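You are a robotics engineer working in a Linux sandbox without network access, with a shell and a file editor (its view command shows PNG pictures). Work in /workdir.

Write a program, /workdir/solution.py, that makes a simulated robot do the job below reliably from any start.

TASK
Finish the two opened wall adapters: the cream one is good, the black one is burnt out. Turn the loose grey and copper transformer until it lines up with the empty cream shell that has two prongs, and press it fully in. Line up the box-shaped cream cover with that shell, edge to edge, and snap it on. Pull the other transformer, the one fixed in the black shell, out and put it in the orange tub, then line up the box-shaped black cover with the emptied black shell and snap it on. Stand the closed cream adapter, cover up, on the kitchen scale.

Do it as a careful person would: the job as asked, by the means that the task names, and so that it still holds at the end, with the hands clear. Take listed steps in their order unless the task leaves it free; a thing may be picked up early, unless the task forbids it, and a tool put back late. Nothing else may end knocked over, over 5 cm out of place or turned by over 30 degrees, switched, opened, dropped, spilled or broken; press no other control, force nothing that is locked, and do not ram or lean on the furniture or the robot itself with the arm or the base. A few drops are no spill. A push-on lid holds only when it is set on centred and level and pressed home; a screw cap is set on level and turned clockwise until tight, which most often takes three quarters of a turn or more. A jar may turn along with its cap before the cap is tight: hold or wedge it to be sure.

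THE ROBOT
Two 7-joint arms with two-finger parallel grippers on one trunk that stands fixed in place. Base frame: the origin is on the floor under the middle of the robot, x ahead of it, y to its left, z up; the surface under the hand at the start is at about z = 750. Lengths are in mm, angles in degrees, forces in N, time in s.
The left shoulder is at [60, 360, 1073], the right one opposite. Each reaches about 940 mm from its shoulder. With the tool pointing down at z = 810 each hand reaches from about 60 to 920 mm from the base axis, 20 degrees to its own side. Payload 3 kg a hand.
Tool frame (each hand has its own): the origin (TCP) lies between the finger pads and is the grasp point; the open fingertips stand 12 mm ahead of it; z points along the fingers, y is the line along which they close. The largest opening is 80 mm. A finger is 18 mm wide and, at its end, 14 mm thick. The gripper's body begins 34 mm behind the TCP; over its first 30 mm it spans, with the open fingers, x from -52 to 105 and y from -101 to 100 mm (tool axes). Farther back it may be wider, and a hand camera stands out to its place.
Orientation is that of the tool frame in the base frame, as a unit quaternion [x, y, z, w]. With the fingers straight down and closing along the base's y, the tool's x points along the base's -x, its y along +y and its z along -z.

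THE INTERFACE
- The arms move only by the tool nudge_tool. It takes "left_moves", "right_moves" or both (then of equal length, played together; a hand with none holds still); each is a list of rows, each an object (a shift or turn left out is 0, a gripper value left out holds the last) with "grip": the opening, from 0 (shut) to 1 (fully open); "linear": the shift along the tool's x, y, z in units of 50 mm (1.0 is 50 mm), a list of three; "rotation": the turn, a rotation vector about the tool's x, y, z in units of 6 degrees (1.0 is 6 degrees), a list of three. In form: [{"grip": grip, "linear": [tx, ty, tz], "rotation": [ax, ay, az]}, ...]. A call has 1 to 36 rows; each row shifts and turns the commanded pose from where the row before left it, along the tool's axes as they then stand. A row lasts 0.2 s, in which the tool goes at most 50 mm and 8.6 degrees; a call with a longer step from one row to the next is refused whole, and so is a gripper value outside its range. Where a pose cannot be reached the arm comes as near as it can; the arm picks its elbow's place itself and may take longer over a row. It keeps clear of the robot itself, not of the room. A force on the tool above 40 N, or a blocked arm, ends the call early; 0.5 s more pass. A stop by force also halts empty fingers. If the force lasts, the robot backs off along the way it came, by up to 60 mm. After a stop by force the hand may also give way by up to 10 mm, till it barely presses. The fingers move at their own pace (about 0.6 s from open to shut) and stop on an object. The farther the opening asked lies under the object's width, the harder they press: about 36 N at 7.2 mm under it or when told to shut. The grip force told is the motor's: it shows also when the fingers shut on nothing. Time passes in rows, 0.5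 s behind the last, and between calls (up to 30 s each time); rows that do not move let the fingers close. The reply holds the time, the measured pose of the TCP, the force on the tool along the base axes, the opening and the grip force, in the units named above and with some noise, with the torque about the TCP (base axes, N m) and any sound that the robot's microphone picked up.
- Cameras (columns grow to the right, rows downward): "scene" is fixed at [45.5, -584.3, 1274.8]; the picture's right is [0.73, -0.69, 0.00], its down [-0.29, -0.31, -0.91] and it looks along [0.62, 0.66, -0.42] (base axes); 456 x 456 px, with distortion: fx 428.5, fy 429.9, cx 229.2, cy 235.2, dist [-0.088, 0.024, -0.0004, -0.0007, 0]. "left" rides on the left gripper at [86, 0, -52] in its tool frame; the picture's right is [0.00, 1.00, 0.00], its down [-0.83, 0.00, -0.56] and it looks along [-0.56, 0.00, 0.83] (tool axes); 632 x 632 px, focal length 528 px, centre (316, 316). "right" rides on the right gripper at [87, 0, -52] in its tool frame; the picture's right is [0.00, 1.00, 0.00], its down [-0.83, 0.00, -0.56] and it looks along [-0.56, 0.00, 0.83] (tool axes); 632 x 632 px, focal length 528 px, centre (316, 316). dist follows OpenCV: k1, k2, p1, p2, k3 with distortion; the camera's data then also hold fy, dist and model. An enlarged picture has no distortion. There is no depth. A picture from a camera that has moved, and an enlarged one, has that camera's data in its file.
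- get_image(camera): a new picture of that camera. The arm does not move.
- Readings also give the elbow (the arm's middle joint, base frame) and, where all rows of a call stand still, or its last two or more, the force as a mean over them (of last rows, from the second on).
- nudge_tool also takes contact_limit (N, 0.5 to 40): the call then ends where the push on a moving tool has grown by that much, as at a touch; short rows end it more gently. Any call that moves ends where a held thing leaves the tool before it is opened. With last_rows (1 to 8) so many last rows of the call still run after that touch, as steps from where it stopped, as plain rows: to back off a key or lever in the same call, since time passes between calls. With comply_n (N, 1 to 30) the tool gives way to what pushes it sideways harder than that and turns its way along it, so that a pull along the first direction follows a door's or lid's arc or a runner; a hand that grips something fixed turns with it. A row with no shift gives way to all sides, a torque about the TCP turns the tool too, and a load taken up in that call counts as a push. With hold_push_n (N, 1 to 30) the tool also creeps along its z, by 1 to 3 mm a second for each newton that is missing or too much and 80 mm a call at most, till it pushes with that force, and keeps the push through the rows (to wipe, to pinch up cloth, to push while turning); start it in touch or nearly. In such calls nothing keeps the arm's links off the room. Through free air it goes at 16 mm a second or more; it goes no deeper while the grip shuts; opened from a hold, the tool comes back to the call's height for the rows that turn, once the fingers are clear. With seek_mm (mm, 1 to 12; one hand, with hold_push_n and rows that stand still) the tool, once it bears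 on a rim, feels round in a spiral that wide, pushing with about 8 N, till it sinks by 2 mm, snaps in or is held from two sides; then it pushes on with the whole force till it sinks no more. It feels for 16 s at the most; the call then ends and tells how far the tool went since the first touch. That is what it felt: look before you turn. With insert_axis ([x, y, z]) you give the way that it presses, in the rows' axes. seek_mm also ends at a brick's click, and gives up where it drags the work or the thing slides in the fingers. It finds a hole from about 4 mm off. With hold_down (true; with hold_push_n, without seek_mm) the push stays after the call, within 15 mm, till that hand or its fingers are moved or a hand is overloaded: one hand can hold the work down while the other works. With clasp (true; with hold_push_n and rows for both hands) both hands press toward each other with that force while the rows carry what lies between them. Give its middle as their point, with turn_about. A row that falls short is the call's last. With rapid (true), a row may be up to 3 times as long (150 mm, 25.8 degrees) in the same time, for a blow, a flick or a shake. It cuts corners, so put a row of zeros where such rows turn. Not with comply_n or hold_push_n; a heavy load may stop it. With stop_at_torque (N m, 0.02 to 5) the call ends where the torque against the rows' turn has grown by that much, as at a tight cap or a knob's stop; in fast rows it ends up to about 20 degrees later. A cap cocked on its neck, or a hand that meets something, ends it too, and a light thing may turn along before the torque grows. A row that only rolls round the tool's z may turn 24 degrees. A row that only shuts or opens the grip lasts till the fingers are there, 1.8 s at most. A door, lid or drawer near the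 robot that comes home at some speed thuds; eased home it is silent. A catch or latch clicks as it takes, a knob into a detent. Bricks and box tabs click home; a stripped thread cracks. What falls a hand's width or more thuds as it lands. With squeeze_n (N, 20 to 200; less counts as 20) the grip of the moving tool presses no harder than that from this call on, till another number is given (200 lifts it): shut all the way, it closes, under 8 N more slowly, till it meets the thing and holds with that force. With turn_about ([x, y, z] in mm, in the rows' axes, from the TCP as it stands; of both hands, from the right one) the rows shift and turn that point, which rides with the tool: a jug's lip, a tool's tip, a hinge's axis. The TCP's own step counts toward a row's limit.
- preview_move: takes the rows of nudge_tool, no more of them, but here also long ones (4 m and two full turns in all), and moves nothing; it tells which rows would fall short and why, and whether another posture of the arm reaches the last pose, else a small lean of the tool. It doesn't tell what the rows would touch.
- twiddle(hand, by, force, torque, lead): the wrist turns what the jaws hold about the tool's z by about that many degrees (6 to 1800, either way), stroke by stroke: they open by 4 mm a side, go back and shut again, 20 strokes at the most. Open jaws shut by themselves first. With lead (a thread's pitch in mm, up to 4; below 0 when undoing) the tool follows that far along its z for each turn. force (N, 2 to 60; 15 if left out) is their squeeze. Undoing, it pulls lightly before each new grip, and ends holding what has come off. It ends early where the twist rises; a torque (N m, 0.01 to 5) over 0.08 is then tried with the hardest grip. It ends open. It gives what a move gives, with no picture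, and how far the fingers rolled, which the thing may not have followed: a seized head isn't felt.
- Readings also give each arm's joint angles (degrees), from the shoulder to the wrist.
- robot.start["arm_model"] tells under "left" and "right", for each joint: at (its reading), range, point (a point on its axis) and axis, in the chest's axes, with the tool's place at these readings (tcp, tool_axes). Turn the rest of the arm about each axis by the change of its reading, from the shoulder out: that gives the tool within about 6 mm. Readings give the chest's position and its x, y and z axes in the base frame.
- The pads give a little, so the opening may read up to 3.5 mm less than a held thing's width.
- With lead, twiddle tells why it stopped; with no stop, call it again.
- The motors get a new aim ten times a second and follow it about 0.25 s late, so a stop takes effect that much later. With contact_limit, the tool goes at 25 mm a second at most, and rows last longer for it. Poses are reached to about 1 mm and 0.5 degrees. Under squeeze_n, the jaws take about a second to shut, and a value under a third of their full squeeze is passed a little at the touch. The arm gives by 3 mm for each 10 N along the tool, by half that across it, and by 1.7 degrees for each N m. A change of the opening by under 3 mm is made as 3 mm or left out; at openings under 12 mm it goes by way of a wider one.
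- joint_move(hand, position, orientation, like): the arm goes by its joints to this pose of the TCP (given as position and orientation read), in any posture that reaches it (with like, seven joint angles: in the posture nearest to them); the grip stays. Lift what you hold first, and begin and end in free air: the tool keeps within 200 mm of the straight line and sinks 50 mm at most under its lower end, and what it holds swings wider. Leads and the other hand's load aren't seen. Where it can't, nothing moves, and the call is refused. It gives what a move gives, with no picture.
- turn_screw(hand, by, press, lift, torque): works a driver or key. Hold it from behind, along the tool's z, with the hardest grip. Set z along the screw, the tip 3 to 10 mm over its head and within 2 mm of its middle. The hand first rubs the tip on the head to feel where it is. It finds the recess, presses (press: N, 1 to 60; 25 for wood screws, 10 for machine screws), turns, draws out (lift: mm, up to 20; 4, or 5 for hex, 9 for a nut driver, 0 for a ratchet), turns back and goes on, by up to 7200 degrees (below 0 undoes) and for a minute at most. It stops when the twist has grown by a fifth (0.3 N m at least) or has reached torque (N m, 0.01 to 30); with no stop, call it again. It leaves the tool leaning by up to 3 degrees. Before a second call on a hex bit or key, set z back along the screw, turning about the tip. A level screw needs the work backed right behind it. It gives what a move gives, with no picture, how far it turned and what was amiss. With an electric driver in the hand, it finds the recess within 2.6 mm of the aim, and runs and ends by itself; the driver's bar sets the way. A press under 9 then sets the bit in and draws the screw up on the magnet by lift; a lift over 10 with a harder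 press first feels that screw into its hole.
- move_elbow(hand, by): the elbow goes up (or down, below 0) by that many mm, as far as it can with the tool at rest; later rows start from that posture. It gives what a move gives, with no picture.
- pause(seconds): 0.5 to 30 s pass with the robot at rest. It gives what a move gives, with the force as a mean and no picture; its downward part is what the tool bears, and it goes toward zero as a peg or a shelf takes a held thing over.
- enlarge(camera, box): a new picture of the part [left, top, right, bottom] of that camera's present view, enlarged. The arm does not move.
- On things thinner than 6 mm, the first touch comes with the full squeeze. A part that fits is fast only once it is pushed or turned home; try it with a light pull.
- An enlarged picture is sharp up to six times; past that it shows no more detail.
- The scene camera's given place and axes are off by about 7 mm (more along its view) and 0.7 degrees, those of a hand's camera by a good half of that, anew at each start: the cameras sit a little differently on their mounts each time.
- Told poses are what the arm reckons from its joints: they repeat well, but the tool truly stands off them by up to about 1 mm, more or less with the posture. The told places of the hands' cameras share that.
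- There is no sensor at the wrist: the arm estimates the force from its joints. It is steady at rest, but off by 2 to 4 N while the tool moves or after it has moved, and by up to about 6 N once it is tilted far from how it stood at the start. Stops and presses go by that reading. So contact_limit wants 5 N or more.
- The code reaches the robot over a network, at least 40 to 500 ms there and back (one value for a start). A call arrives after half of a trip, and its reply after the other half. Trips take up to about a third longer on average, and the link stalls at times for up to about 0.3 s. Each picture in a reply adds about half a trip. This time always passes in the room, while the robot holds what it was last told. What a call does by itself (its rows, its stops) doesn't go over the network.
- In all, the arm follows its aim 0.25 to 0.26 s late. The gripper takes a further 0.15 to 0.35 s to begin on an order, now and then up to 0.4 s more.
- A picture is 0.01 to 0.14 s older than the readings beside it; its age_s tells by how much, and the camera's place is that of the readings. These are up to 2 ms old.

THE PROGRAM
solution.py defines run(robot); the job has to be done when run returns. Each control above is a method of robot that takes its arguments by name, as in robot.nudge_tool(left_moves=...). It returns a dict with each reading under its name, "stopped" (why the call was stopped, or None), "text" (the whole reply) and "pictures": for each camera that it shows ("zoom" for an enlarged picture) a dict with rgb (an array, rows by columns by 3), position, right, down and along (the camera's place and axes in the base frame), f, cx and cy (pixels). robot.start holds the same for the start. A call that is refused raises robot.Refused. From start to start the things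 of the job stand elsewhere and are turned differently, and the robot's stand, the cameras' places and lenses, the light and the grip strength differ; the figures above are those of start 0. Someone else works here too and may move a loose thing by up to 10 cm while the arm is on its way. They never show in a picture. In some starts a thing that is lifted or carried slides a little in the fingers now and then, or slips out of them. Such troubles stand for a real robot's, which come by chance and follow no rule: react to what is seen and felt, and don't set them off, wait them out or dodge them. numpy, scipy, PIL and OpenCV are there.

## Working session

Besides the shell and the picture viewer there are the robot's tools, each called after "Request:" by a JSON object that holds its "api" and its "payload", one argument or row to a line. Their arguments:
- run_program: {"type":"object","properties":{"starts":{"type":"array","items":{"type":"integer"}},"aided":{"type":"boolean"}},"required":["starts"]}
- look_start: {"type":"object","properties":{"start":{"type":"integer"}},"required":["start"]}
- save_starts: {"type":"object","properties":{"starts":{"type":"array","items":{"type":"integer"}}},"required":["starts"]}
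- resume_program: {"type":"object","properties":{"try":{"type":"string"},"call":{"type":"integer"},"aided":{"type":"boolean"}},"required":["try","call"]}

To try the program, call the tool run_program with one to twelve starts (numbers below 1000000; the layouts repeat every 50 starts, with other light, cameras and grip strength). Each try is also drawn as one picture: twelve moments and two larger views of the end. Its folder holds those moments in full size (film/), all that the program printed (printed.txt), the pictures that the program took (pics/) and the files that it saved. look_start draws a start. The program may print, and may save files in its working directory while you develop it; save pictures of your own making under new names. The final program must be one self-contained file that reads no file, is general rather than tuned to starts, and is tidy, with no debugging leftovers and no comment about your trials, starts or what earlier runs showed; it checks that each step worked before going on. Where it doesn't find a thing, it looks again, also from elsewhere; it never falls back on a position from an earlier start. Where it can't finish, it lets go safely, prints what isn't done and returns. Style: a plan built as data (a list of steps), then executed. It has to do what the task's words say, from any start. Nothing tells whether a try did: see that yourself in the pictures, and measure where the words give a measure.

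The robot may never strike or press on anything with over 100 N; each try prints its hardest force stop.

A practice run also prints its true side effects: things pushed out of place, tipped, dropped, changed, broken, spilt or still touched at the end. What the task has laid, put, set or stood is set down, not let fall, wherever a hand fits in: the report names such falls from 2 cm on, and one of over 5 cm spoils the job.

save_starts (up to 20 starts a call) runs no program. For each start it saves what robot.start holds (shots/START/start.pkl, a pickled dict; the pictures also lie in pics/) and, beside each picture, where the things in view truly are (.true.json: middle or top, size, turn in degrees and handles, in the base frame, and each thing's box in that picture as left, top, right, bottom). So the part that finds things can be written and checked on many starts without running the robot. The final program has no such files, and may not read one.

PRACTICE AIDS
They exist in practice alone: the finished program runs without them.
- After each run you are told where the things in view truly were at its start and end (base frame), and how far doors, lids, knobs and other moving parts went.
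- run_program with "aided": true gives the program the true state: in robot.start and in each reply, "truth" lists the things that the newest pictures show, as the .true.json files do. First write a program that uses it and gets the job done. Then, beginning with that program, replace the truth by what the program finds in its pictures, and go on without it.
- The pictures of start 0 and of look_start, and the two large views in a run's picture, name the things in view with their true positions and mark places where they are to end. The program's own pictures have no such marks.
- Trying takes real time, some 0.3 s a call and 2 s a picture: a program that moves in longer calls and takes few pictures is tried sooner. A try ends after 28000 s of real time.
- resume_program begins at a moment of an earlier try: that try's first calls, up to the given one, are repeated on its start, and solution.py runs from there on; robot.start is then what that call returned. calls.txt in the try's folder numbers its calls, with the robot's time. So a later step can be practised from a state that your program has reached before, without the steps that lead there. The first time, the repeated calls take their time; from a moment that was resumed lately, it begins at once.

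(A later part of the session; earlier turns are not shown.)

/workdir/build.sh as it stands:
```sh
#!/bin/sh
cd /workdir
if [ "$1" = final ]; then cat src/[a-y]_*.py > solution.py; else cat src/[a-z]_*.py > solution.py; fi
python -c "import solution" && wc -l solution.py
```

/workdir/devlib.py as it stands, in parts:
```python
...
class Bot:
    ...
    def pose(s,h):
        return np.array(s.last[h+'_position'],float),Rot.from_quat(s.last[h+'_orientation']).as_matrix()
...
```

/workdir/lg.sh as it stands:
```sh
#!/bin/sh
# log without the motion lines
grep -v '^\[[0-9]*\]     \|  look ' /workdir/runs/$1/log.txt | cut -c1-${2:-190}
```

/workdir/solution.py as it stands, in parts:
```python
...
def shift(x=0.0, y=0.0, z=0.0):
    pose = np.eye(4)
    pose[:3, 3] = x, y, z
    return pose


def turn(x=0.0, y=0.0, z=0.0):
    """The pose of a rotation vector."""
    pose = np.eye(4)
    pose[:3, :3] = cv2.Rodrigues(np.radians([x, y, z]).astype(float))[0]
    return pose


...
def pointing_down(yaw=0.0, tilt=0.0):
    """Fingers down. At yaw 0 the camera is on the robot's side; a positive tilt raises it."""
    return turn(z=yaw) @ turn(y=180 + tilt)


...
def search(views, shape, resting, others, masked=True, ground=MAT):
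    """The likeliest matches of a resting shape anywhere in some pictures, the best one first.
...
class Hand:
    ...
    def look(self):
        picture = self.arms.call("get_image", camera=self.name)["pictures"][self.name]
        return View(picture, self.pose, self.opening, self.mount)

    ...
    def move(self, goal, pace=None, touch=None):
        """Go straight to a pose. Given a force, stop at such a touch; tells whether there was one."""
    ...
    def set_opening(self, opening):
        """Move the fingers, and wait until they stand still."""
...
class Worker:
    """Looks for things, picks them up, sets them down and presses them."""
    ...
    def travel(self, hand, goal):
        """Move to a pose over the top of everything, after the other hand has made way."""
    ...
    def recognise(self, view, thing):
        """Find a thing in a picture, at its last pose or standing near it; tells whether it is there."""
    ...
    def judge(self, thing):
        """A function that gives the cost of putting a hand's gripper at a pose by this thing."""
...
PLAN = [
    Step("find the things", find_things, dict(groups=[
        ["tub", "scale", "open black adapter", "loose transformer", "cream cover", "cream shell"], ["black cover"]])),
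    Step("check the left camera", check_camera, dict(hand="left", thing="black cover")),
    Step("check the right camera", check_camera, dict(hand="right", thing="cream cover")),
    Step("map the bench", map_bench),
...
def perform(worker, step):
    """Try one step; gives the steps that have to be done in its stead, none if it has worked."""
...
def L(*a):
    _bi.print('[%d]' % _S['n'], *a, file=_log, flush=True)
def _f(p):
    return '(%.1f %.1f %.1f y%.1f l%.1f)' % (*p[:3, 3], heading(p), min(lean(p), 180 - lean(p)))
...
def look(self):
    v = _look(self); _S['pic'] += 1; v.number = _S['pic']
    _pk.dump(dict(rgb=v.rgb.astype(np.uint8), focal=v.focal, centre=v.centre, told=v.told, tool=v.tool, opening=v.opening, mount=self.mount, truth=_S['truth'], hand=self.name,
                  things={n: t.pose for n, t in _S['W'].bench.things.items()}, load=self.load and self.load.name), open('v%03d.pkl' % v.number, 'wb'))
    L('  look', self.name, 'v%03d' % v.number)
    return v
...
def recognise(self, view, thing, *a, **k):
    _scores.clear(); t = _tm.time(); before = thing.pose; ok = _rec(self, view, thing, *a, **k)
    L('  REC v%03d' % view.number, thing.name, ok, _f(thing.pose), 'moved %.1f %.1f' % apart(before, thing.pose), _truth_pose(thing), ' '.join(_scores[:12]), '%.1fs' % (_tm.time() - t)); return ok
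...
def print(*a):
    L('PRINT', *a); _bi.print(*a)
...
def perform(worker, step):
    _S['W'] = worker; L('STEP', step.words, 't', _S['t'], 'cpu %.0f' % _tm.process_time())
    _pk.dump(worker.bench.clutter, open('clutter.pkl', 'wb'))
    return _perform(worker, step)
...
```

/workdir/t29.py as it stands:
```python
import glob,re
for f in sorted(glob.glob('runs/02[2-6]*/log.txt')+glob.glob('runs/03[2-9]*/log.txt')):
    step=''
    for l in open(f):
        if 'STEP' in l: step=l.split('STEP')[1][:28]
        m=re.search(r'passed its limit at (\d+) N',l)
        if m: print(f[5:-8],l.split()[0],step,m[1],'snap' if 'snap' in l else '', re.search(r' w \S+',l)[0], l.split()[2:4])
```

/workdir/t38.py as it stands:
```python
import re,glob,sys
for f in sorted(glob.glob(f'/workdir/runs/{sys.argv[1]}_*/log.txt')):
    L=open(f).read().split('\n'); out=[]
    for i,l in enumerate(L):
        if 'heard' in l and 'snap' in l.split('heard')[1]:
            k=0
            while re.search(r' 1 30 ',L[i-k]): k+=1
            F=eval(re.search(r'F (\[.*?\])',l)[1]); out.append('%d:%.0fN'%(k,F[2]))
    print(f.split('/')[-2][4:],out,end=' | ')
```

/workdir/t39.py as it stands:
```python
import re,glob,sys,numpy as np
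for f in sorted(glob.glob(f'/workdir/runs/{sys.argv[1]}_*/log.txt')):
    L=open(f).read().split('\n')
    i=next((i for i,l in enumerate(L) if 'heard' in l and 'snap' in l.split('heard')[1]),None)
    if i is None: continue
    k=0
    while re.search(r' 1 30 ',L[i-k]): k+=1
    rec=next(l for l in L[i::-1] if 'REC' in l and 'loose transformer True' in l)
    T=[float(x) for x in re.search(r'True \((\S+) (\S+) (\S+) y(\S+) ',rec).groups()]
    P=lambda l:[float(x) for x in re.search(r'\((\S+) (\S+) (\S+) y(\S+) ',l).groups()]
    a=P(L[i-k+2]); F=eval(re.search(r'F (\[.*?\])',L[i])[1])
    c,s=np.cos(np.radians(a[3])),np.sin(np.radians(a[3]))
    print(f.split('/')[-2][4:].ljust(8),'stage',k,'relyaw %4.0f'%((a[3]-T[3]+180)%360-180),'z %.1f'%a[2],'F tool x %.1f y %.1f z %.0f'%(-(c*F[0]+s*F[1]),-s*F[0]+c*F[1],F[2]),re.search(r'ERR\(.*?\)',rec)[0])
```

```bash
cd /workdir; python t38.py 038; echo; python t39.py 038; python t29.py | grep ^038
```

```text
start10 ['7:27N', '6:23N', '5:18N'] | start12 ['9:30N', '5:18N', '4:14N'] | start16 ['4:20N', '0:6N', '4:13N'] | start2 ['7:21N', '4:12N', '5:19N'] | start20 ['6:20N', '5:16N', '6:22N'] | start26 ['5:18N', '5:16N', '5:20N'] | start31 ['5:19N', '5:16N', '6:22N'] | start33 ['6:20N', '6:20N', '5:17N'] | start36 ['10:3N', '6:19N', '5:18N'] | start39 ['7:26N', '3:13N', '5:16N'] | start6 ['8:28N', '5:16N', '5:16N'] | start7 ['5:15N', '4:13N', '4:13N'] | 
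start10  stage 7 relyaw   90 z 805.9 F tool x 0.9 y -0.5 z 27 ERR(-0.4 1.4 -1.0 y-0.1)
start12  stage 9 relyaw   90 z 806.3 F tool x -1.0 y -1.1 z 30 ERR(-0.5 1.1 -1.0 y-0.0)
start16  stage 4 relyaw   90 z 806.2 F tool x 1.0 y 0.8 z 20 ERR(-0.5 1.6 -1.0 y-0.0)
start2   stage 7 relyaw  -90 z 806.2 F tool x -0.9 y 4.1 z 21 ERR(-0.2 -1.1 -1.0 y-0.1)
start20  stage 6 relyaw  -90 z 807.5 F tool x 1.0 y 3.5 z 20 ERR(-0.4 0.4 -1.0 y-0.2)
start26  stage 5 relyaw   90 z 806.1 F tool x -0.9 y 0.2 z 18 ERR(0.2 0.7 -1.0 y-0.4)
start31  stage 5 relyaw  -90 z 806.1 F tool x 2.9 y 2.6 z 19 ERR(-0.8 -0.1 -1.0 y-0.1)
start33  stage 6 relyaw  -90 z 806.1 F tool x -1.7 y -0.9 z 20 ERR(-0.6 0.3 -1.0 y-0.4)
start36  stage 10 relyaw   90 z 806.3 F tool x 1.6 y -2.8 z 3 ERR(0.5 1.5 -1.0 y-0.3)
start39  stage 7 relyaw    0 z 805.8 F tool x 1.0 y 1.6 z 26 ERR(-0.7 1.4 -1.0 y0.2)
start6   stage 8 relyaw   -0 z 806.0 F tool x 1.9 y -1.4 z 28 ERR(0.7 -0.3 -1.0 y-0.2)
start7   stage 5 relyaw   90 z 806.5 F tool x 1.2 y -0.2 z 15 ERR(0.5 0.3 -1.0 y-0.0)Traceback (most recent call last):
  File "/workdir/t29.py", line 7, in <module>
    if m: print(f[5:-8],l.split()[0],step,m[1],'snap' if 'snap' in l else '', re.search(r' w \S+',l)[0], l.split()[2:4])
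                                                                              ~~~~~~~~~~~~~~~~~~~~~~^^^
TypeError: 'NoneType' object is not subscriptable
```

```bash
cd /workdir; grep -n "passed its limit" runs/038_*/log.txt | cut -c1-330; echo; grep -n -B16 -A4 "passed its limit" runs/038_start10/log.txt | cut -c1-250
```

```text
runs/038_start10/log.txt:94:[78]     r 2  (383.1 -47.4 805.3 y35.1 l6.3) F [1.1, -0.8, 0.6] w 0.0 j7 29.4 ['stopped in row 2 (right hand): the force on the tool passed its limit at 58 N (the readings are from after the stop); the commanded pose is now the measured one']
runs/038_start20/log.txt:65:[53]     r 1  (487.8 -313.9 790.2 y-34.1 l0.3) F [-0.7, -0.1, 1.6] w 43.6 j7 40.4 ['stopped in row 1 (right hand): the force on the tool passed its limit at 40 N (the readings are from after the stop); the commanded pose is now the measured one']
runs/038_start26/log.txt:208:[173]     l 1  (396.4 64.7 793.1 y-144.1 l0.2) F [0.8, -1.5, 1.0] w 43.8 j7 -78.7 ['stopped in row 1 (left hand): the force on the tool passed its limit at 40 N (the readings are from after the stop); the commanded pose is now the measured one']
runs/038_start36/log.txt:96:[80]     r 1 30 (689.0 -270.7 805.9 y-4.3 l6.0) F [-1.8, -2.7, 3.4] w 9.7 j7 18.0 ['heard: snap', 'stopped in row 1 (right hand): the force on the tool passed its limit at 40 N (the readings are from after the stop); the commanded pose is now the measured one']

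78-[63]     r 8 6 (379.4 -40.1 793.9 y35.2 l1.4) F [0.3, -0.6, -1.2] w 43.6 j7 14.1 ["stopped in row 5 (right hand): the force on the tool changed by as much as was asked; the commanded pose now lies on the row's line, as far along as the tool got"]
79-[64]     r 1  (379.4 -40.1 793.9 y35.2 l1.4) F [0.4, -0.8, 1.7] w 57.6 j7 14.1 
80-[65]     r 4  (379.8 -42.4 858.6 y35.1 l1.5) F [0.3, -0.8, 1.3] w 57.6 j7 9.7 
81-[66]   look right v026
82-[66]   REC v026 loose transformer True (380.1 -38.9 753.0 y-55.1 l0.0) moved 0.4 0.1 ERR(-0.4 1.4 -1.0 y-0.1) tilt0 0.77/0.9 0.58/0.9 0.2s
83-[67]     r 2  (385.1 -45.3 829.3 y35.0 l6.8) F [0.8, 0.0, -0.4] w 57.6 j7 27.5 
84-[68]     r 1  (385.2 -44.9 829.0 y35.0 l6.8) F [0.5, 0.7, -1.0] w 0.0 j7 27.6 
85-[69]     r 1  (384.2 -45.1 813.6 y35.1 l6.9) F [1.0, -0.1, 1.2] w 0.0 j7 29.5 
86-[70]     r 9 6 (384.5 -45.1 806.1 y35.0 l7.2) F [-0.1, -0.9, 2.2] w 0.0 j7 30.3 ["stopped in row 7 (right hand): the force on the tool changed by as much as was asked; the commanded pose now lies on the row's line, as far along as the tool got"]
87-[71]     r 1 30 (384.5 -45.0 805.9 y35.0 l7.0) F [-0.5, -2.0, 6.2] w 0.0 j7 30.3 
88-[72]     r 1 30 (384.3 -44.9 805.9 y35.0 l7.0) F [0.7, -1.6, 8.3] w 0.0 j7 30.4 
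89-[73]     r 1 30 (384.4 -45.0 805.8 y35.0 l6.9) F [-0.2, -0.9, 10.8] w 0.0 j7 30.2 
90-[74]     r 1 30 (384.4 -44.8 805.6 y35.1 l6.8) F [-1.4, -2.3, 15.4] w 0.0 j7 30.1 
91-[75]     r 1 30 (384.2 -44.9 805.7 y35.1 l6.7) F [0.3, -1.0, 16.9] w 0.0 j7 30.1 
92-[76]     r 1 30 (384.3 -44.9 805.6 y35.1 l6.5) F [-1.2, -3.3, 24.6] w 0.0 j7 29.9 
93-[77]     r 1 30 (384.5 -45.4 805.5 y35.1 l6.4) F [-0.5, -0.9, 27.2] w 0.0 j7 29.9 ['heard: snap']
94:[78]     r 2  (383.1 -47.4 805.3 y35.1 l6.3) F [1.1, -0.8, 0.6] w 0.0 j7 29.4 ['stopped in row 2 (right hand): the force on the tool passed its limit at 58 N (the readings are from after the stop); the commanded pose is now the measured one']
95-[79]     r 2  (384.3 -44.9 870.4 y35.1 l6.5) F [0.4, -0.5, -0.9] w 0.0 j7 23.0 
96-[80]     r 1  (384.6 -44.9 870.5 y35.1 l6.5) F [0.4, -1.1, -0.9] w 80.0 j7 23.0 
97-[81]     r 5  (395.0 -24.4 1041.4 y44.9 l29.6) F [0.4, -1.0, 0.8] w 80.0 j7 1.4 
98-[82]   look right v027
```

```bash
cd /workdir; grep -n -B16 -A4 "snap" runs/038_start36/log.txt | grep -v STEP | head -30 | cut -c1-250; ./lg.sh 038_start33 | sed -n '/snap the black cover/,$p'
```

```text
80-[65]     r 4  (687.8 -265.7 858.1 y-3.7 l2.1) F [0.4, -0.1, -1.2] w 57.6 j7 9.7 
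81-[66]   look right v026
82-[66]   REC v026 loose transformer True (689.3 -263.0 753.0 y-94.3 l0.0) moved 0.2 0.1 ERR(0.5 1.5 -1.0 y-0.3) tilt0 0.78/0.9 0.62/0.9 0.1s
83-[67]     r 2  (688.7 -271.2 830.7 y-4.4 l6.8) F [1.1, -1.5, 0.1] w 57.6 j7 18.5 
84-[68]     r 1  (688.5 -270.8 830.6 y-4.3 l6.8) F [0.3, -1.3, -1.0] w 0.0 j7 18.4 
85-[69]     r 1  (689.1 -270.7 812.4 y-4.2 l7.1) F [0.6, -1.1, 0.7] w 0.0 j7 18.7 
86-[70]     r 8 6 (688.8 -269.9 806.5 y-4.2 l7.0) F [0.6, -1.8, -0.6] w 0.0 j7 18.8 ["stopped in row 5 (right hand): the force on the tool changed by as much as was asked; the commanded pose now lies on the row's line, as far along as the tool got"]
87-[71]     r 1 30 (688.9 -269.8 806.3 y-4.2 l7.0) F [-1.3, -2.2, 4.5] w 0.0 j7 18.8 
88-[72]     r 1 30 (688.9 -270.0 806.3 y-4.1 l6.9) F [-1.4, -0.6, 6.4] w 0.0 j7 18.6 
89-[73]     r 1 30 (688.9 -269.8 806.2 y-4.2 l6.8) F [-1.8, -1.6, 9.9] w 0.0 j7 18.6 
90-[74]     r 1 30 (688.9 -269.8 806.1 y-4.3 l6.6) F [-1.2, -1.4, 12.9] w 0.0 j7 18.6 
91-[75]     r 1 30 (688.6 -269.7 805.8 y-4.3 l6.6) F [-2.8, -1.6, 16.9] w 0.0 j7 18.5 
92-[76]     r 1 30 (688.5 -269.8 805.7 y-4.3 l6.5) F [-2.9, -1.5, 20.4] w 0.0 j7 18.4 
93-[77]     r 1 30 (688.6 -269.9 805.6 y-4.2 l6.3) F [-3.2, -1.3, 25.3] w 0.0 j7 18.3 
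94-[78]     r 1 30 (688.6 -269.8 805.6 y-4.3 l6.2) F [-1.3, -2.1, 28.5] w 0.0 j7 18.4 
95-[79]     r 1 30 (688.6 -269.8 805.6 y-4.3 l6.2) F [-2.2, -2.4, 30.3] w 0.0 j7 18.3 
96:[80]     r 1 30 (689.0 -270.7 805.9 y-4.3 l6.0) F [-1.8, -2.7, 3.4] w 9.7 j7 18.0 ['heard: snap', 'stopped in row 1 (right hand): the force on the tool passed its limit at 40 N (the readings are from after the stop); the commanded pose is now the 
97-[81]     r 2  (688.5 -270.8 869.2 y-4.3 l6.1) F [-0.4, -0.4, -2.3] w 0.0 j7 17.6 
98-[82]     r 1  (688.6 -270.7 869.4 y-4.3 l6.1) F [-0.5, -0.1, -2.0] w 79.9 j7 17.6 
99-[83]     r 16  (684.8 -239.1 1041.6 y99.0 l30.2) F [-0.1, -0.7, -0.7] w 79.9 j7 -66.4 
100-[84]   look right v027
101-[84]   REC v027 open cream adapter True (689.4 -258.7 750.0 y-94.1 l0.0) moved 4.2 0.1 ERR(0.2 0.5 0.0 y-0.1) tilt0 0.90/0.9 0.76/0.9 0.1s
103-[85]     r 15  (568.9 -319.6 834.5 y-0.3 l0.4) F [0.8, -1.1, -1.0] w 79.9 j7 3.7 
104-[86]     r 1  (568.9 -319.5 835.5 y-0.2 l0.4) F [-0.1, -1.4, 0.4] w 72.0 j7 3.7 
105-[87]   look right v028
106-[87]   REC v028 cream cover True (570.1 -320.6 750.0 y-90.1 l0.0) moved 0.9 0.1 ERR(0.6 0.1 0.0 y-0.1) tilt0 0.93/1.0 0.70/1.0 0.1s
--
120-[98]     r 2 7 (689.4 -257.9 801.6 y-4.1 l0.5) F [0.2, -0.6, -0.9] w 59.4 j7 12.9 
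121-[99]     r 1 7 (688.7 -258.4 799.8 y-4.5 l0.7) F [0.2, -2.4, -1.9] w 59.4 j7 13.3 
122-[100]     r 8 6 (688.2 -258.2 795.5 y-4.5 l0.7) F [0.8, -0.7, -0.6] w 59.4 j7 13.4 ["stopped in row 5 (right hand): the force on the tool changed by as much as was asked; the commanded pose now lies on the row's line, as far along as the tool got
[190] STEP snap the black cover on t 335.5 cpu 65
[200]   REC v044 black cover True (507.5 80.2 750.0 y-90.6 l0.0) moved 1.9 0.5 ERR(-2.1 -1.5 0.0 y0.4) tilt0 0.72/1.0 0.66/1.0 0.1s
[203]   REC v045 black cover True (508.3 79.2 750.0 y-90.8 l0.0) moved 1.2 0.1 ERR(-1.2 -0.8 0.0 y0.2) tilt0 0.79/1.0 0.50/1.0 0.1s
[207] PRINT Trouble (snap the black cover on): the fingers did not get hold of the black cover.
[207] STEP snap the black cover on t 364.7 cpu 66
[212]   REC v046 black shell True (503.2 -4.2 750.0 y145.8 l0.0) moved 99.6 174.2 ERR(0.6 1.2 0.0 y179.8) tilt0 0.01/0.9 0.00/0.9 -0.05/0.9 -0.05/0.9 -0.09/0.9 0.03/0.9 0.01/0.9 -0.05/0.9 0.
[212]   ANY [46, 47] black cover True (507.6 78.8 750.0 y-90.8 l0.0) side 0 lean 0 propped False ERR(-0.8 -1.5 0.0 y0.2) tilt0 0.75/1.0 0.74/1.0 0.74/1.0 0.74/1.0 0.74/1.0 flat ['0.73/1.0'] 
[214]   ANY [48] black cover True (507.6 79.6 750.0 y-90.8 l0.0) side 0 lean 0 propped False ERR(-1.6 -1.4 0.0 y0.2) tilt0 0.85/1.0 0.85/1.0 0.85/1.0 0.84/1.0 0.84/1.0 flat ['0.80/1.0'] 4.8s
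[224]   REC v049 black cover True (557.7 79.8 750.0 y-90.7 l0.0) moved 0.2 0.1 ERR(-1.7 -1.3 0.0 y0.3) tilt0 0.80/1.0 0.72/1.0 0.2s
[227]   REC v050 black cover True (558.1 79.6 750.0 y-90.9 l0.0) moved 0.4 0.2 ERR(-1.6 -1.0 0.0 y0.1) tilt0 0.79/1.0 0.60/1.0 0.2s
[234]   LOAD v051 black cover change [ 1.2  0.6 -0.3] [-0.   0.1 -0.1] ERR(0.9 -0.7 -0.3 y-0.1) tilt1 0.81/0.7
[234]   REC v051 black shell True (501.5 -3.7 750.0 y-34.7 l0.0) moved 1.8 179.5 ERR(-1.1 0.7 0.0 y-0.7) tilt0 0.61/0.8 0.66/0.8 0.54/0.7 0.53/0.7 0.17/0.8 0.53/0.7 0.60/0.8 0.41/0.9 0.29/0.
[236]   LOAD v052 black cover change [-0.8  4.3 -1.4] [ 1.2 -0.2 -0.9] ERR(0.5 4.6 -1.9 y-1.0) tilt0 0.63/0.7 0.72/0.7 0.72/0.7 0.49/0.8 0.60/0.6 0.65/0.6 0.58/0.6 0.73/0.7 0.49/0.7 0.58/0.9
[236]   REC v052 black shell True (502.0 -3.3 750.0 y-33.6 l0.0) moved 0.6 1.0 ERR(-0.9 1.3 0.0 y0.4) tilt0 0.65/0.8 0.64/0.8 0.45/0.9 0.48/0.9 0.23/0.8 0.46/0.9 0.70/0.8 0.47/0.8 0.27/0.8 0
[238]   LOAD v053 black cover change [-0.1 -1.8  1.3] [ 0.  -0.2 -0.7] ERR(0.3 2.5 -1.0 y-1.9) tilt1 0.71/0.7
[245]   REC v054 black cover True (495.9 -7.3 772.0 y-32.6 l0.0) moved 7.3 1.1 ERR(-1.3 0.0 0.0 y-0.6) tilt0 0.77/1.0 0.58/1.0 0.1s
[245] PRINT Trouble (snap the black cover on): the black cover does not lie true on the black shell.
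[245] STEP snap the black cover on t 445.2 cpu 89
[249]   REC v055 black cover True (497.1 -8.9 772.0 y-32.4 l0.0) moved 2.0 0.2 ERR(0.5 -0.7 0.0 y-0.4) tilt0 0.73/1.0 0.51/1.0 0.1s
[256]   LOAD v056 black cover change [ 0.4  0.8 -0.3] [0.1 0.3 0.2] ERR(0.3 0.2 0.1 y0.3) tilt0 0.75/0.8
[256]   REC v056 black shell True (504.0 -4.6 750.0 y-33.5 l0.0) moved 2.4 0.1 ERR(-0.1 0.2 0.0 y0.5) tilt0 0.56/0.8 0.57/0.7 0.35/0.9 0.34/0.8 0.23/0.8 0.46/0.8 0.55/0.8 0.36/0.7 0.24/0.8 0
[258]   LOAD v057 black cover change [0.1 0.  0.1] [ 0.   0.  -0.1] ERR(0.3 0.1 -0.2 y0.2) tilt0 0.77/0.8
[265]   REC v058 black cover True (504.2 -3.9 772.0 y-33.6 l0.0) moved 0.7 0.1 ERR(0.1 0.2 -1.0 y0.4) tilt0 0.87/1.0 0.57/1.0 0.1s
[278]   REC v059 black adapter True (503.4 -4.5 750.0 y-34.3 l0.0) moved 0.6 0.8 ERR(-0.1 -0.9 0.0 y-0.3) tilt0 0.74/0.9 0.58/0.9 0.2s
[278] STEP stand the black adapter as it stood t 488.5 cpu 91
[281]   REC v060 black adapter True (503.4 -4.8 750.0 y-34.2 l0.0) moved 0.3 0.0 ERR(0.1 -1.1 0.0 y-0.2) tilt0 0.77/1.0 0.55/0.9 0.3s
[288]   LOAD v061 black adapter change [ 0.9  1.4 -0.1] [0.  0.1 0.1] ERR(-0.0 -0.1 0.2 y-0.2) tilt0 0.73/0.8
[295]   REC v062 black adapter True (598.2 22.9 750.0 y-89.4 l0.3) moved 1.4 0.2 ERR(0.1 -0.3 -0.0 y0.6) tilt0 0.74/1.0 0.60/0.9 0.2s
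[295] STEP stand the cream adapter on the scale t 510.1 cpu 92
[299]   REC v063 scale True (818.4 52.4 750.0 y-89.9 l0.0) moved 3.0 0.6 ERR(-2.4 -1.6 0.0 y0.1) tilt0 0.79/1.0 0.74/1.0 0.0s
[303]   REC v064 cream adapter True (497.4 -362.4 750.0 y150.7 l0.0) moved 0.4 0.1 ERR(-0.6 0.7 0.0 y-0.3) tilt0 0.87/0.9 0.63/1.0 0.1s
[310]   LOAD v065 cream adapter change [-0.5 -0.3  0.7] [-1.   0.1 -0.2] ERR(-0.8 0.5 0.6 y-0.5) tilt0 0.70/0.8 0.72/0.8 0.54/0.7 0.56/0.8 0.73/0.8 0.70/0.8 0.29/0.6 0.51/0.9 0.47/0.8 0.50/0
[317]   REC v066 cream adapter True (489.5 -219.6 750.0 y-179.5 l0.0) moved 0.6 0.5 ERR(-0.6 1.0 0.0 y-0.5) tilt0 0.92/0.9 0.75/1.0 0.2s
[321]   REC v067 cream adapter True (488.7 -217.0 750.0 y-179.6 l0.0) moved 2.7 0.1 ERR(0.1 -1.6 0.0 y-0.6) tilt0 0.86/1.0 0.73/0.9 0.1s
[328]   LOAD v068 cream adapter change [-0.9 -0.2 -0.8] [ 0.1 -0.  -0.9] ERR(-0.5 -2.2 -0.5 y-1.2) tilt0 0.71/0.8 0.62/0.7 0.54/0.7 0.56/0.9 0.64/0.7 0.55/0.7 0.62/0.4 0.61/0.8 0.39/0.8 0.61
[335]   REC v069 cream adapter True (835.7 51.4 768.0 y-118.8 l0.0) moved 1.2 1.0 ERR(-0.4 -2.2 0.0 y-0.8) tilt0 0.83/1.0 0.64/0.9 0.1s
[338]   REC v070 scale True (818.0 51.2 750.0 y-89.9 l0.0) moved 1.2 0.1 ERR(-1.2 -2.0 0.0 y0.1) tilt0 0.70/0.8 0.65/0.8 0.44/0.8 0.42/0.8 0.36/0.8 0.54/0.8 0.70/0.8 0.40/0.8 0.51/0.8 0.48/0
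[338] STEP take the hands away t 591.1 cpu 98
[339] PRINT All steps are done.
```

```bash
cd /workdir; cat p4.py; for f in runs/035_*/printed.txt; do echo $f; cat $f | cut -c1-220 | head -30; done | head -90
```

```text
import re, collections
def _run(robot):
    w = Worker(robot); pending = list(PLAN[:5]); n = 0
    while pending and n < 10:
        n += 1; pending[:1] = perform(w, pending[0])
    if pending: return
    a = w.bench.things['open cream adapter']
    res = collections.defaultdict(list); phase = ['']; cnt = collections.Counter()
    call0 = w.arms.call
    def spy(c, **kw):
        r = call0(c, **kw); m = re.search(r'limit at (\d+)', r['text'])
        if m and phase[0]: res[phase[0]].append(int(m.group(1)))
        return r
    w.arms.call = spy
    cost = w.judge(a)
    _, hand, yaw = min([(cost(h, a.pose @ shift(z=53) @ pointing_down(y), 0), h, y) for h in w.arms.hands for y in (90, -90)], key=lambda o: o[0])
    kinds = [('flat', 0, 0), ('ty10', 0, 10), ('tx6', 6, 0), ('both', 6, 10), ('grip', 0, 0)]
    for k in range(50):
        name, tx, ty = kinds[k % 5]
        try:
            phase[0] = ''
            def tool():
                if name == 'grip': return a.pose @ shift(z=42) @ pointing_down(yaw)
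                return a.pose @ shift(z=41.5) @ pointing_down(yaw) @ turn(x=tx, y=ty) @ shift(-np.sign(ty) * -5, 0, -12)
            hand.move(shift(z=40) @ tool()) if k else w.travel(hand, shift(z=40) @ tool())
            if name == 'grip':
                hand.set_opening(58); w.recognise(hand.look(), a)
                hand.move(tool(), touch=8)
                phase[0] = 'close'
                hand.set_opening(0)
                u = hand.force
            else:
                if hand.opening > 1: hand.set_opening(0)
                hand.move(shift(z=6) @ tool())
                u = hand.force
                phase[0] = name
                hand.move(shift(z=-10) @ tool(), pace=2, touch=6)
            phase[0] = name; cnt[name] += 1
            spot = hand.pose[:2, 3]
            for force in (7, 11, 15, 19, 23, 27, 30, 32):
                felt = hand.force - u
                hand.move(shift(*spot - hand.pose[:2, 3] + felt[:2] / 4, max((felt[2] - force) / 2.8, -4)) @ hand.pose, touch=30)
            L('PRESSED', name, (hand.force - u).round(1), _f(hand.pose))
            if name == 'grip':
                hand.move(shift(z=1.0) @ hand.pose)
                hand.set_opening(58)
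            hand.move(shift(z=40) @ hand.pose)
        except Trouble as t:
            L('TROUBLE', name, t)
            hand.move(shift(z=40) @ hand.pose)
    _bi.print('RES', dict(cnt), dict(res))
runs/035_start10/printed.txt
RES {'flat': 10, 'ty10': 10, 'tx6': 10, 'both': 10, 'grip': 10} {'flat': [49, 40, 63, 40, 54, 40, 66, 69, 62, 40, 40, 40, 40, 56, 40, 40, 40, 49, 57, 55, 48, 40, 71, 40, 40, 40, 47, 40, 60, 40, 61, 66, 51, 40, 40, 40, 40
calls 750 pics 37 robot s 888.0 real s 1093
runs/035_start12/printed.txt
Trouble (press the loose transformer into the cream shell): the loose transformer slipped out of the fingers.
Trouble (press the loose transformer into the cream shell): the loose transformer slipped out of the fingers.
RES {'flat': 10, 'ty10': 10, 'tx6': 10, 'both': 10, 'grip': 10} {'flat': [40, 48, 40, 42, 40, 40, 42, 40, 42, 43, 40, 44, 40, 40, 40, 40, 45, 40, 40, 40, 40, 40, 40, 40, 42, 40, 51, 40, 40, 40, 40, 40, 40, 40, 40, 40, 40
calls 804 pics 50 robot s 898.6 real s 1135
runs/035_start26/printed.txt
Trouble (press the loose transformer into the cream shell): the loose transformer slipped out of the fingers.
RES {'flat': 10, 'ty10': 10, 'tx6': 10, 'both': 10, 'grip': 10} {'flat': [44, 40, 50, 52, 40, 62, 40, 49, 52, 65, 40, 40, 46, 40, 55, 59, 52, 54, 40, 40, 40, 60, 40, 40, 40, 40, 40, 40, 40], 'ty10': [51, 51, 54, 49, 40, 
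calls 760 pics 41 robot s 781.0 real s 959
runs/035_start31/printed.txt
RES {'flat': 10, 'ty10': 10, 'tx6': 10, 'both': 10, 'grip': 10} {'flat': [40, 56, 40, 40, 40, 40, 45, 40, 53, 40, 40, 40, 50, 43, 59, 53, 67, 42, 40, 44, 40, 50, 47, 46, 57, 40, 43, 40, 47, 40, 40, 40, 40, 40, 40, 40, 40
calls 743 pics 37 robot s 1120.0 real s 1301
runs/035_start33/printed.txt
RES {'flat': 10, 'ty10': 10, 'tx6': 10, 'both': 10, 'grip': 10} {'flat': [50, 50, 57, 45, 47, 45, 57, 55, 49, 54, 40, 42, 52, 54, 40, 53, 40, 40, 40, 40, 40, 40, 40, 40, 40, 44, 40, 40, 40, 47, 40, 40, 50, 46], 'ty10': [
calls 746 pics 37 robot s 885.8 real s 1025
runs/035_start36/printed.txt
Trouble (press the loose transformer into the cream shell): the loose transformer slipped out of the fingers.
Trouble (press the loose transformer into the cream shell): the loose transformer slipped out of the fingers.
Trouble (press the loose transformer into the cream shell): the loose transformer slipped out of the fingers.
RES {'flat': 10, 'ty10': 10, 'tx6': 10, 'both': 10, 'grip': 10} {'flat': [40, 40, 40, 40, 40, 40, 40, 40, 40, 40, 42, 40, 40, 40, 40, 40, 40, 40, 40, 40, 40, 40, 40, 40, 40, 40, 40, 40, 40, 40, 40, 40, 40, 40, 40, 40, 40
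calls 804 pics 49 robot s 1012.6 real s 1200
runs/035_start6/printed.txt
RES {'flat': 10, 'ty10': 10, 'tx6': 10, 'both': 10, 'grip': 10} {'flat': [40, 44, 49, 44, 50, 47, 47, 44, 40, 40, 40, 41, 40, 44, 40, 40, 54, 54, 40, 40, 40, 40, 40, 40, 40, 40, 40, 40, 52, 40, 40, 40, 43], 'ty10': [49, 
calls 751 pics 37 robot s 939.4 real s 1104
runs/035_start7/printed.txt
RES {'flat': 10, 'ty10': 10, 'tx6': 10, 'both': 10, 'grip': 10} {'ty10': [43, 77, 41, 40, 40, 45, 40, 40, 40, 40, 40, 40, 40, 40, 40, 40, 40, 40, 40, 40, 40, 40, 45, 40, 40, 40, 46, 40, 40, 40, 40, 40, 74], 'both': [40, 
calls 746 pics 37 robot s 891.1 real s 1062
```

```bash
cd /workdir; cat > p5.py <<'E'

import re, collections
def _run(robot):
    w = Worker(robot); pending = list(PLAN[:5]); n = 0
    while pending and n < 10:
        n += 1; pending[:1] = perform(w, pending[0])
    if pending: return
    a = w.bench.things['open cream adapter']
    res = collections.defaultdict(list); phase = ['']; cnt = collections.Counter()
    call0 = w.arms.call
    def spy(c, **kw):
        r = call0(c, **kw); m = re.search(r'limit at (\d+)', r['text'])
        if m and phase[0]: res[phase[0]].append(int(m.group(1)))
        return r
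    w.arms.call = spy
    cost = w.judge(a)
    _, hand, yaw = min([(cost(h, a.pose @ shift(z=53) @ pointing_down(y), 0), h, y) for h in w.arms.hands for y in (90, -90)], key=lambda o: o[0])
    kinds = [('t7y9', 7, 9, 0), ('t7y4', 7, 4, 0), ('t14y9', 14, 9, 0), ('t7open14', 7, 16, 14), ('flatopen24', 0, 17, 24), ('t-7open14', -7, -16, 14)]
    for k in range(54):
        name, tx, y, op = kinds[k % 6]
        try:
            phase[0] = ''
            tool = a.pose @ shift(z=41.5) @ pointing_down(yaw) @ turn(x=tx) @ shift(0, -y, -12)
            hand.move(shift(z=40) @ tool) if k else w.travel(hand, shift(z=40) @ tool)
            if k % 6 == 0:
                hand.set_opening(80); w.recognise(hand.look(), a)
            if abs(hand.opening - op) > 1: hand.set_opening(op)
            hand.move(shift(z=6) @ tool)
            u = hand.force
            phase[0] = name
            hand.move(shift(z=-10) @ tool, pace=2, touch=6)
            cnt[name] += 1
            L('TOUCH', name, (hand.pose[2, 3] - tool[2, 3]).round(1))
            spot = hand.pose[:2, 3]
            for force in (7, 11, 15, 19, 23, 27, 30, 32):
                felt = hand.force - u
                hand.move(shift(*spot - hand.pose[:2, 3] + felt[:2] / 4, max((felt[2] - force) / 2.8, -4)) @ hand.pose, touch=30)
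            L('PRESSED', name, (hand.force - u).round(1), _f(hand.pose), hand.opening)
            hand.move(shift(z=40) @ hand.pose)
        except Trouble as t:
            L('TROUBLE', name, t)
            hand.move(shift(z=40) @ hand.pose)
    _bi.print('RES', {k: (cnt[k], len(res[k]), sorted(res[k])[::-1][:4]) for k in cnt})
E
./build.sh && cat p5.py >> solution.py
```

```text
1878 solution.py
```

Request:
{"api": "run_program", "payload": {
  "starts": [10,36,6,31,33,26]
}}

```text
start 10: the program ran to its end; ended at 911 s after 789 calls; force stops 94, the hardest at 58 N; side effects: none; picture: runs/039_start10/film.png
truly, at the start (base frame, mm): adapter transformer middle [570.0, -69.0, 769.0], turned -112.0 degrees; cream adapter shell top [380.0, -40.0, 753.0], turned -55.0 degrees; wall adapter middle [381.0, -30.0, 761.0], turned -55.0 degrees; adapter transformer middle [508.0, 73.0, 772.0], turned -90.0 degrees; copper tub middle [730.0, 310.0, 782.0], turned -88.0 degrees; wall adapter middle [507.0, 78.0, 761.0], turned -90.0 degrees; kitchen scale pan top [738.0, 100.0, 768.0], turned -90.0 degrees; adapter cover middle [500.0, 220.0, 765.0], turned -90.0 degrees; bundled power cord middle [668.0, -102.0, 763.0], turned -90.0 degrees; cord strain relief middle [819.0, -47.0, 818.0], turned -81.0 degrees; adapter cover middle [520.0, -320.0, 765.0], turned -90.0 degrees; power lead middle [764.0, -51.0, 767.0]; inner power wire middle [856.0, -50.0, 820.0]; gold cable connector middle [773.0, -322.0, 756.0], turned -167.0 degrees; kitchen scale tare button middle [634.0, 45.0, 769.0], slid to -0.0 (shut 0.0, open 2.0); antenna cable end middle [810.0, -305.0, 761.0]
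truly, at the end (base frame, mm): adapter transformer middle [371.0, 1.0, 772.0], turned -51.0 degrees; cream adapter shell top [367.0, -6.0, 753.0], turned -51.0 degrees; wall adapter middle [367.0, 4.0, 761.0], turned -51.0 degrees; adapter transformer middle [508.0, 73.0, 772.0], turned -90.0 degrees; copper tub middle [730.0, 310.0, 782.0], turned -88.0 degrees; wall adapter middle [507.0, 78.0, 761.0], turned -90.0 degrees; kitchen scale pan top [738.0, 100.0, 768.0], turned -90.0 degrees; adapter cover middle [500.0, 220.0, 765.0], turned -90.0 degrees; kitchen scale tare button middle [634.0, 45.0, 769.0], slid to -0.0 (shut 0.0, open 2.0); bundled power cord middle [668.0, -102.0, 763.0], turned -90.0 degrees; adapter cover middle [520.0, -320.0, 765.0], turned -90.0 degrees; kitchen scale middle [720.0, 100.0, 759.0], turned -90.0 degrees; power lead middle [764.0, -51.0, 767.0]; boards tub middle [734.0, 500.0, 782.0], turned -92.0 degrees
truly, parts that move: kitchen scale tare button slides from 0 (shut) to 2 (open) mm: -0 at the start, -0 to -0 on the way, -0 at the end
RES {'t7y9': (9, 10, [40, 40, 40, 40]), 't7y4': (9, 14, [40, 40, 40, 40]), 't14y9': (9, 11, [40, 40, 40, 40]), 't7open14': (9, 10, [40, 40, 40, 40]), 'flatopen24': (9, 31, [58, 52, 50, 46]), 't-7open14': (9, 18, [40, 40, 40, 40])}
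calls 789 pics 36 robot s 910.7 real s 1028

start 36: the program ran to its end; ended at 993 s after 825 calls; force stops 94, the hardest at 40 N; side effects: none; picture: runs/039_start36/film.png
truly, at the start (base frame, mm): adapter transformer middle [591.0, -222.0, 769.0], turned -130.0 degrees; cream adapter shell top [689.0, -263.0, 753.0], turned -94.0 degrees; wall adapter middle [696.0, -256.0, 761.0], turned -94.0 degrees; adapter transformer middle [558.0, 73.0, 772.0], turned -90.0 degrees; copper tub middle [780.0, 310.0, 782.0], turned -88.0 degrees; wall adapter middle [557.0, 78.0, 761.0], turned -90.0 degrees; kitchen scale pan top [788.0, 100.0, 768.0], turned -90.0 degrees; adapter cover middle [550.0, 220.0, 765.0], turned -90.0 degrees; adapter cover middle [570.0, -320.0, 765.0], turned -90.0 degrees; kitchen scale tare button middle [684.0, 45.0, 769.0], slid to -0.0 (shut 0.0, open 2.0); kitchen scale middle [770.0, 100.0, 759.0], turned -90.0 degrees; bundled power cord middle [718.0, -102.0, 763.0], turned -90.0 degrees
truly, at the end (base frame, mm): adapter transformer middle [613.0, -282.0, 772.0], turned -82.0 degrees; cream adapter shell top [606.0, -286.0, 753.0], turned -81.0 degrees; wall adapter middle [611.0, -277.0, 761.0], turned -81.0 degrees; adapter transformer middle [558.0, 73.0, 772.0], turned -90.0 degrees; copper tub middle [780.0, 310.0, 782.0], turned -88.0 degrees; wall adapter middle [557.0, 78.0, 761.0], turned -90.0 degrees; kitchen scale pan top [788.0, 100.0, 768.0], turned -90.0 degrees; adapter cover middle [530.0, -328.0, 765.0], turned -81.0 degrees; bundled power cord middle [718.0, -102.0, 763.0], turned -90.0 degrees; gold cable connector middle [823.0, -322.0, 756.0], turned -167.0 degrees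; power lead middle [814.0, -51.0, 767.0]; kitchen scale tare button middle [684.0, 45.0, 769.0], slid to -0.0 (shut 0.0, open 2.0); cord strain relief middle [869.0, -47.0, 818.0], turned -81.0 degrees; inner power wire middle [906.0, -50.0, 820.0]; kitchen scale middle [770.0, 100.0, 759.0], turned -90.0 degrees; adapter cover middle [550.0, 220.0, 765.0], turned -90.0 degrees
truly, parts that move: kitchen scale tare button slides from 0 (shut) to 2 (open) mm: -0 at the start, -0 to -0 on the way, -0 at the end
Trouble (press the loose transformer into the cream shell): the loose transformer slipped out of the fingers.
Trouble (press the loose transformer into the cream shell): the fingers did not get hold of the loose transformer.
RES {'t7y9': (9, 14, [40, 40, 40, 40]), 't7y4': (9, 7, [40, 40, 40, 40]), 't14y9': (9, 17, [40, 40, 40, 40]), 't7open14': (9, 20, [40, 40, 40, 40]), 'flatopen24': (9, 26, [40, 40, 40, 40]), 't-7open14': (9, 10, [40, 40, 40, 40])}
calls 825 pics 44 robot s 992.8 real s 1167

start 6: the program ran to its end; ended at 959 s after 789 calls; force stops 87, the hardest at 42 N; side effects: none; picture: runs/039_start6/film.png
truly, at the start (base frame, mm): adapter transformer middle [791.0, -183.0, 769.0], turned 112.0 degrees; cream adapter shell top [482.0, -150.0, 753.0], turned 18.0 degrees; wall adapter middle [472.0, -146.0, 761.0], turned 18.0 degrees; adapter transformer middle [608.0, 123.0, 772.0], turned -90.0 degrees; copper tub middle [831.0, 333.0, 782.0], turned 90.0 degrees; wall adapter middle [607.0, 128.0, 761.0], turned -90.0 degrees; kitchen scale pan top [838.0, 150.0, 768.0], turned -90.0 degrees; adapter cover middle [620.0, -270.0, 765.0], turned -90.0 degrees; adapter cover middle [600.0, 270.0, 765.0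], turned -90.0 degrees; bundled power cord middle [768.0, -53.0, 763.0], turned -90.0 degrees
truly, at the end (base frame, mm): adapter transformer middle [460.0, -159.0, 772.0], turned 19.0 degrees; cream adapter shell top [465.0, -166.0, 753.0], turned 20.0 degrees; wall adapter middle [456.0, -162.0, 761.0], turned 20.0 degrees; adapter transformer middle [608.0, 123.0, 772.0], turned -90.0 degrees; copper tub middle [831.0, 333.0, 782.0], turned 90.0 degrees; wall adapter middle [607.0, 128.0, 761.0], turned -90.0 degrees; kitchen scale pan top [838.0, 150.0, 768.0], turned -90.0 degrees; adapter cover middle [620.0, -270.0, 765.0], turned -90.0 degrees; bundled power cord middle [768.0, -53.0, 763.0], turned -90.0 degrees; adapter cover middle [600.0, 270.0, 765.0], turned -90.0 degrees; gold cable connector middle [873.0, -272.0, 756.0], turned -167.0 degrees; power lead middle [864.0, -1.0, 767.0]
truly, parts that move: kitchen scale tare button slides from 0 (shut) to 2 (open) mm: -0 at the start, -0 to -0 on the way, -0 at the end
RES {'t7y9': (9, 10, [40, 40, 40, 40]), 't7y4': (9, 11, [42, 40, 40, 40]), 't14y9': (9, 14, [40, 40, 40, 40]), 't7open14': (9, 14, [40, 40, 40, 40]), 'flatopen24': (9, 27, [42, 41, 40, 40]), 't-7open14': (9, 11, [40, 40, 40, 40])}
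calls 789 pics 36 robot s 959.0 real s 1039

start 31: the program ran to its end; ended at 1163 s after 790 calls; force stops 92, the hardest at 51 N; side effects: none; picture: runs/039_start31/film.png
truly, at the start (base frame, mm): adapter transformer middle [546.0, -77.0, 769.0], turned -124.0 degrees; cream adapter shell top [473.0, -269.0, 753.0], turned 138.0 degrees; wall adapter middle [475.0, -279.0, 761.0], turned 138.0 degrees; adapter transformer middle [608.0, 73.0, 772.0], turned -90.0 degrees; copper tub middle [830.0, 310.0, 782.0], turned -88.0 degrees; wall adapter middle [607.0, 78.0, 761.0], turned -90.0 degrees; kitchen scale pan top [838.0, 100.0, 768.0], turned -90.0 degrees; adapter cover middle [600.0, 220.0, 765.0], turned -90.0 degrees; adapter cover middle [620.0, -320.0, 765.0], turned -90.0 degrees; kitchen scale tare button middle [734.0, 45.0, 769.0], slid to -0.0 (shut 0.0, open 2.0); kitchen scale middle [820.0, 100.0, 759.0], turned -90.0 degrees
truly, at the end (base frame, mm): adapter transformer middle [500.0, -264.0, 772.0], turned 137.0 degrees; cream adapter shell top [503.0, -256.0, 753.0], turned 137.0 degrees; wall adapter middle [504.0, -266.0, 761.0], turned 137.0 degrees; adapter transformer middle [608.0, 73.0, 772.0], turned -90.0 degrees; copper tub middle [830.0, 310.0, 782.0], turned -88.0 degrees; wall adapter middle [607.0, 78.0, 761.0], turned -90.0 degrees; adapter cover middle [620.0, -320.0, 765.0], turned -90.0 degrees; bundled power cord middle [768.0, -103.0, 763.0], turned -90.0 degrees; adapter cover middle [600.0, 220.0, 765.0], turned -90.0 degrees; power lead middle [864.0, -51.0, 767.0]
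truly, parts that move: kitchen scale tare button slides from 0 (shut) to 2 (open) mm: -0 at the start, -0 to -0 on the way, -0 at the end
RES {'t7y9': (9, 11, [40, 40, 40, 40]), 't7y4': (9, 11, [42, 40, 40, 40]), 't14y9': (9, 19, [40, 40, 40, 40]), 't7open14': (9, 13, [41, 40, 40, 40]), 'flatopen24': (9, 19, [51, 43, 42, 42]), 't-7open14': (9, 19, [40, 40, 40, 40])}
calls 790 pics 36 robot s 1162.4 real s 1249

start 33: the program ran to its end; ended at 907 s after 783 calls; force stops 85, the hardest at 40 N; side effects: none; picture: runs/039_start33/film.png
truly, at the start (base frame, mm): adapter transformer middle [479.0, -17.0, 769.0], turned 60.0 degrees; cream adapter shell top [499.0, -361.0, 753.0], turned 151.0 degrees; wall adapter middle [503.0, -371.0, 761.0], turned 151.0 degrees; adapter transformer middle [608.0, 23.0, 772.0], turned -90.0 degrees; copper tub middle [614.0, 322.0, 782.0], turned -177.0 degrees; wall adapter middle [607.0, 28.0, 761.0], turned -90.0 degrees; kitchen scale pan top [838.0, 50.0, 768.0], turned -90.0 degrees; adapter cover middle [600.0, 170.0, 765.0], turned -90.0 degrees; adapter cover middle [620.0, -370.0, 765.0], turned -90.0 degrees; small copper coil middle [645.0, 283.0, 760.0], turned -179.0 degrees; kitchen scale tare button middle [734.0, -5.0, 769.0], slid to -0.0 (shut 0.0, open 2.0); kitchen scale middle [820.0, 50.0, 759.0], turned -90.0 degrees
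truly, at the end (base frame, mm): adapter transformer middle [511.0, -370.0, 772.0], turned 150.0 degrees; cream adapter shell top [512.0, -362.0, 753.0], turned 150.0 degrees; wall adapter middle [516.0, -372.0, 761.0], turned 150.0 degrees; adapter transformer middle [608.0, 23.0, 772.0], turned -90.0 degrees; copper tub middle [614.0, 322.0, 782.0], turned -177.0 degrees; wall adapter middle [607.0, 28.0, 761.0], turned -90.0 degrees; kitchen scale pan top [838.0, 50.0, 768.0], turned -90.0 degrees; adapter cover middle [620.0, -370.0, 765.0], turned -90.0 degrees; bundled power cord middle [768.0, -153.0, 763.0], turned -90.0 degrees; gold cable connector middle [873.0, -372.0, 756.0], turned -167.0 degrees; small copper coil middle [645.0, 283.0, 760.0], turned -179.0 degrees; kitchen scale tare button middle [734.0, -5.0, 769.0], slid to -0.0 (shut 0.0, open 2.0)
truly, parts that move: kitchen scale tare button slides from 0 (shut) to 2 (open) mm: -0 at the start, -0 to -0 on the way, -0 at the end
RES {'t7y9': (9, 10, [40, 40, 40, 40]), 't7y4': (9, 13, [40, 40, 40, 40]), 't14y9': (9, 14, [40, 40, 40, 40]), 't7open14': (9, 15, [40, 40, 40, 40]), 'flatopen24': (9, 20, [40, 40, 40, 40]), 't-7open14': (9, 13, [40, 40, 40, 40])}
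calls 783 pics 36 robot s 906.6 real s 1012

start 26: the program ran to its end; ended at 760 s after 786 calls; force stops 80, the hardest at 40 N; side effects: none; picture: runs/039_start26/film.png
truly, at the start (base frame, mm): adapter transformer middle [360.0, -49.0, 769.0], turned 3.0 degrees; cream adapter shell top [466.0, -210.0, 753.0], turned 22.0 degrees; wall adapter middle [456.0, -207.0, 761.0], turned 22.0 degrees; adapter transformer middle [408.0, 73.0, 772.0], turned -90.0 degrees; copper tub middle [854.0, 410.0, 782.0], turned -179.0 degrees; wall adapter middle [407.0, 78.0, 761.0], turned -90.0 degrees; kitchen scale pan top [638.0, 100.0, 768.0], turned -90.0 degrees; boards tub middle [634.0, 500.0, 782.0], turned -92.0 degrees; small circuit board middle [670.0, 500.0, 761.0], turned -78.0 degrees; kitchen scale middle [620.0, 100.0, 759.0], turned -90.0 degrees; adapter cover middle [400.0, 220.0, 765.0], turned -90.0 degrees; bundled power cord middle [568.0, -102.0, 763.0], turned -90.0 degrees; cord strain relief middle [719.0, -47.0, 818.0], turned -81.0 degrees; slim hard drive middle [844.0, 171.0, 788.0], turned 47.0 degrees; adapter cover middle [420.0, -320.0, 765.0], turned -90.0 degrees; inner power wire middle [756.0, -50.0, 820.0]
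truly, at the end (base frame, mm): adapter transformer middle [468.0, -201.0, 772.0], turned 22.0 degrees; cream adapter shell top [473.0, -207.0, 753.0], turned 23.0 degrees; wall adapter middle [463.0, -204.0, 761.0], turned 23.0 degrees; adapter transformer middle [408.0, 73.0, 772.0], turned -90.0 degrees; copper tub middle [854.0, 410.0, 782.0], turned -179.0 degrees; wall adapter middle [407.0, 78.0, 761.0], turned -90.0 degrees; kitchen scale pan top [638.0, 100.0, 768.0], turned -90.0 degrees; adapter cover middle [420.0, -320.0, 765.0], turned -90.0 degrees; bundled power cord middle [568.0, -102.0, 763.0], turned -90.0 degrees; gold cable connector middle [673.0, -322.0, 756.0], turned -167.0 degrees; power lead middle [664.0, -51.0, 767.0]; antenna cable end middle [710.0, -305.0, 761.0]; coiled antenna cable middle [757.0, -270.0, 762.0], turned -90.0 degrees; cord strain relief middle [719.0, -47.0, 818.0], turned -81.0 degrees; antenna lead middle [757.0, -296.0, 774.0]; antenna plug middle [776.0, -316.0, 779.0], turned -81.0 degrees
truly, parts that move: kitchen scale tare button slides from 0 (shut) to 2 (open) mm: -0 at the start, -0 to -0 on the way, -0 at the end
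RES {'t7y9': (9, 15, [40, 40, 40, 40]), 't7y4': (9, 10, [40, 40, 40, 40]), 't14y9': (9, 10, [40, 40, 40, 40]), 't7open14': (9, 16, [40, 40, 40, 40]), 'flatopen24': (9, 18, [40, 40, 40, 40]), 't-7open14': (9, 11, [40, 40, 40, 40])}
calls 786 pics 36 robot s 760.3 real s 895
```

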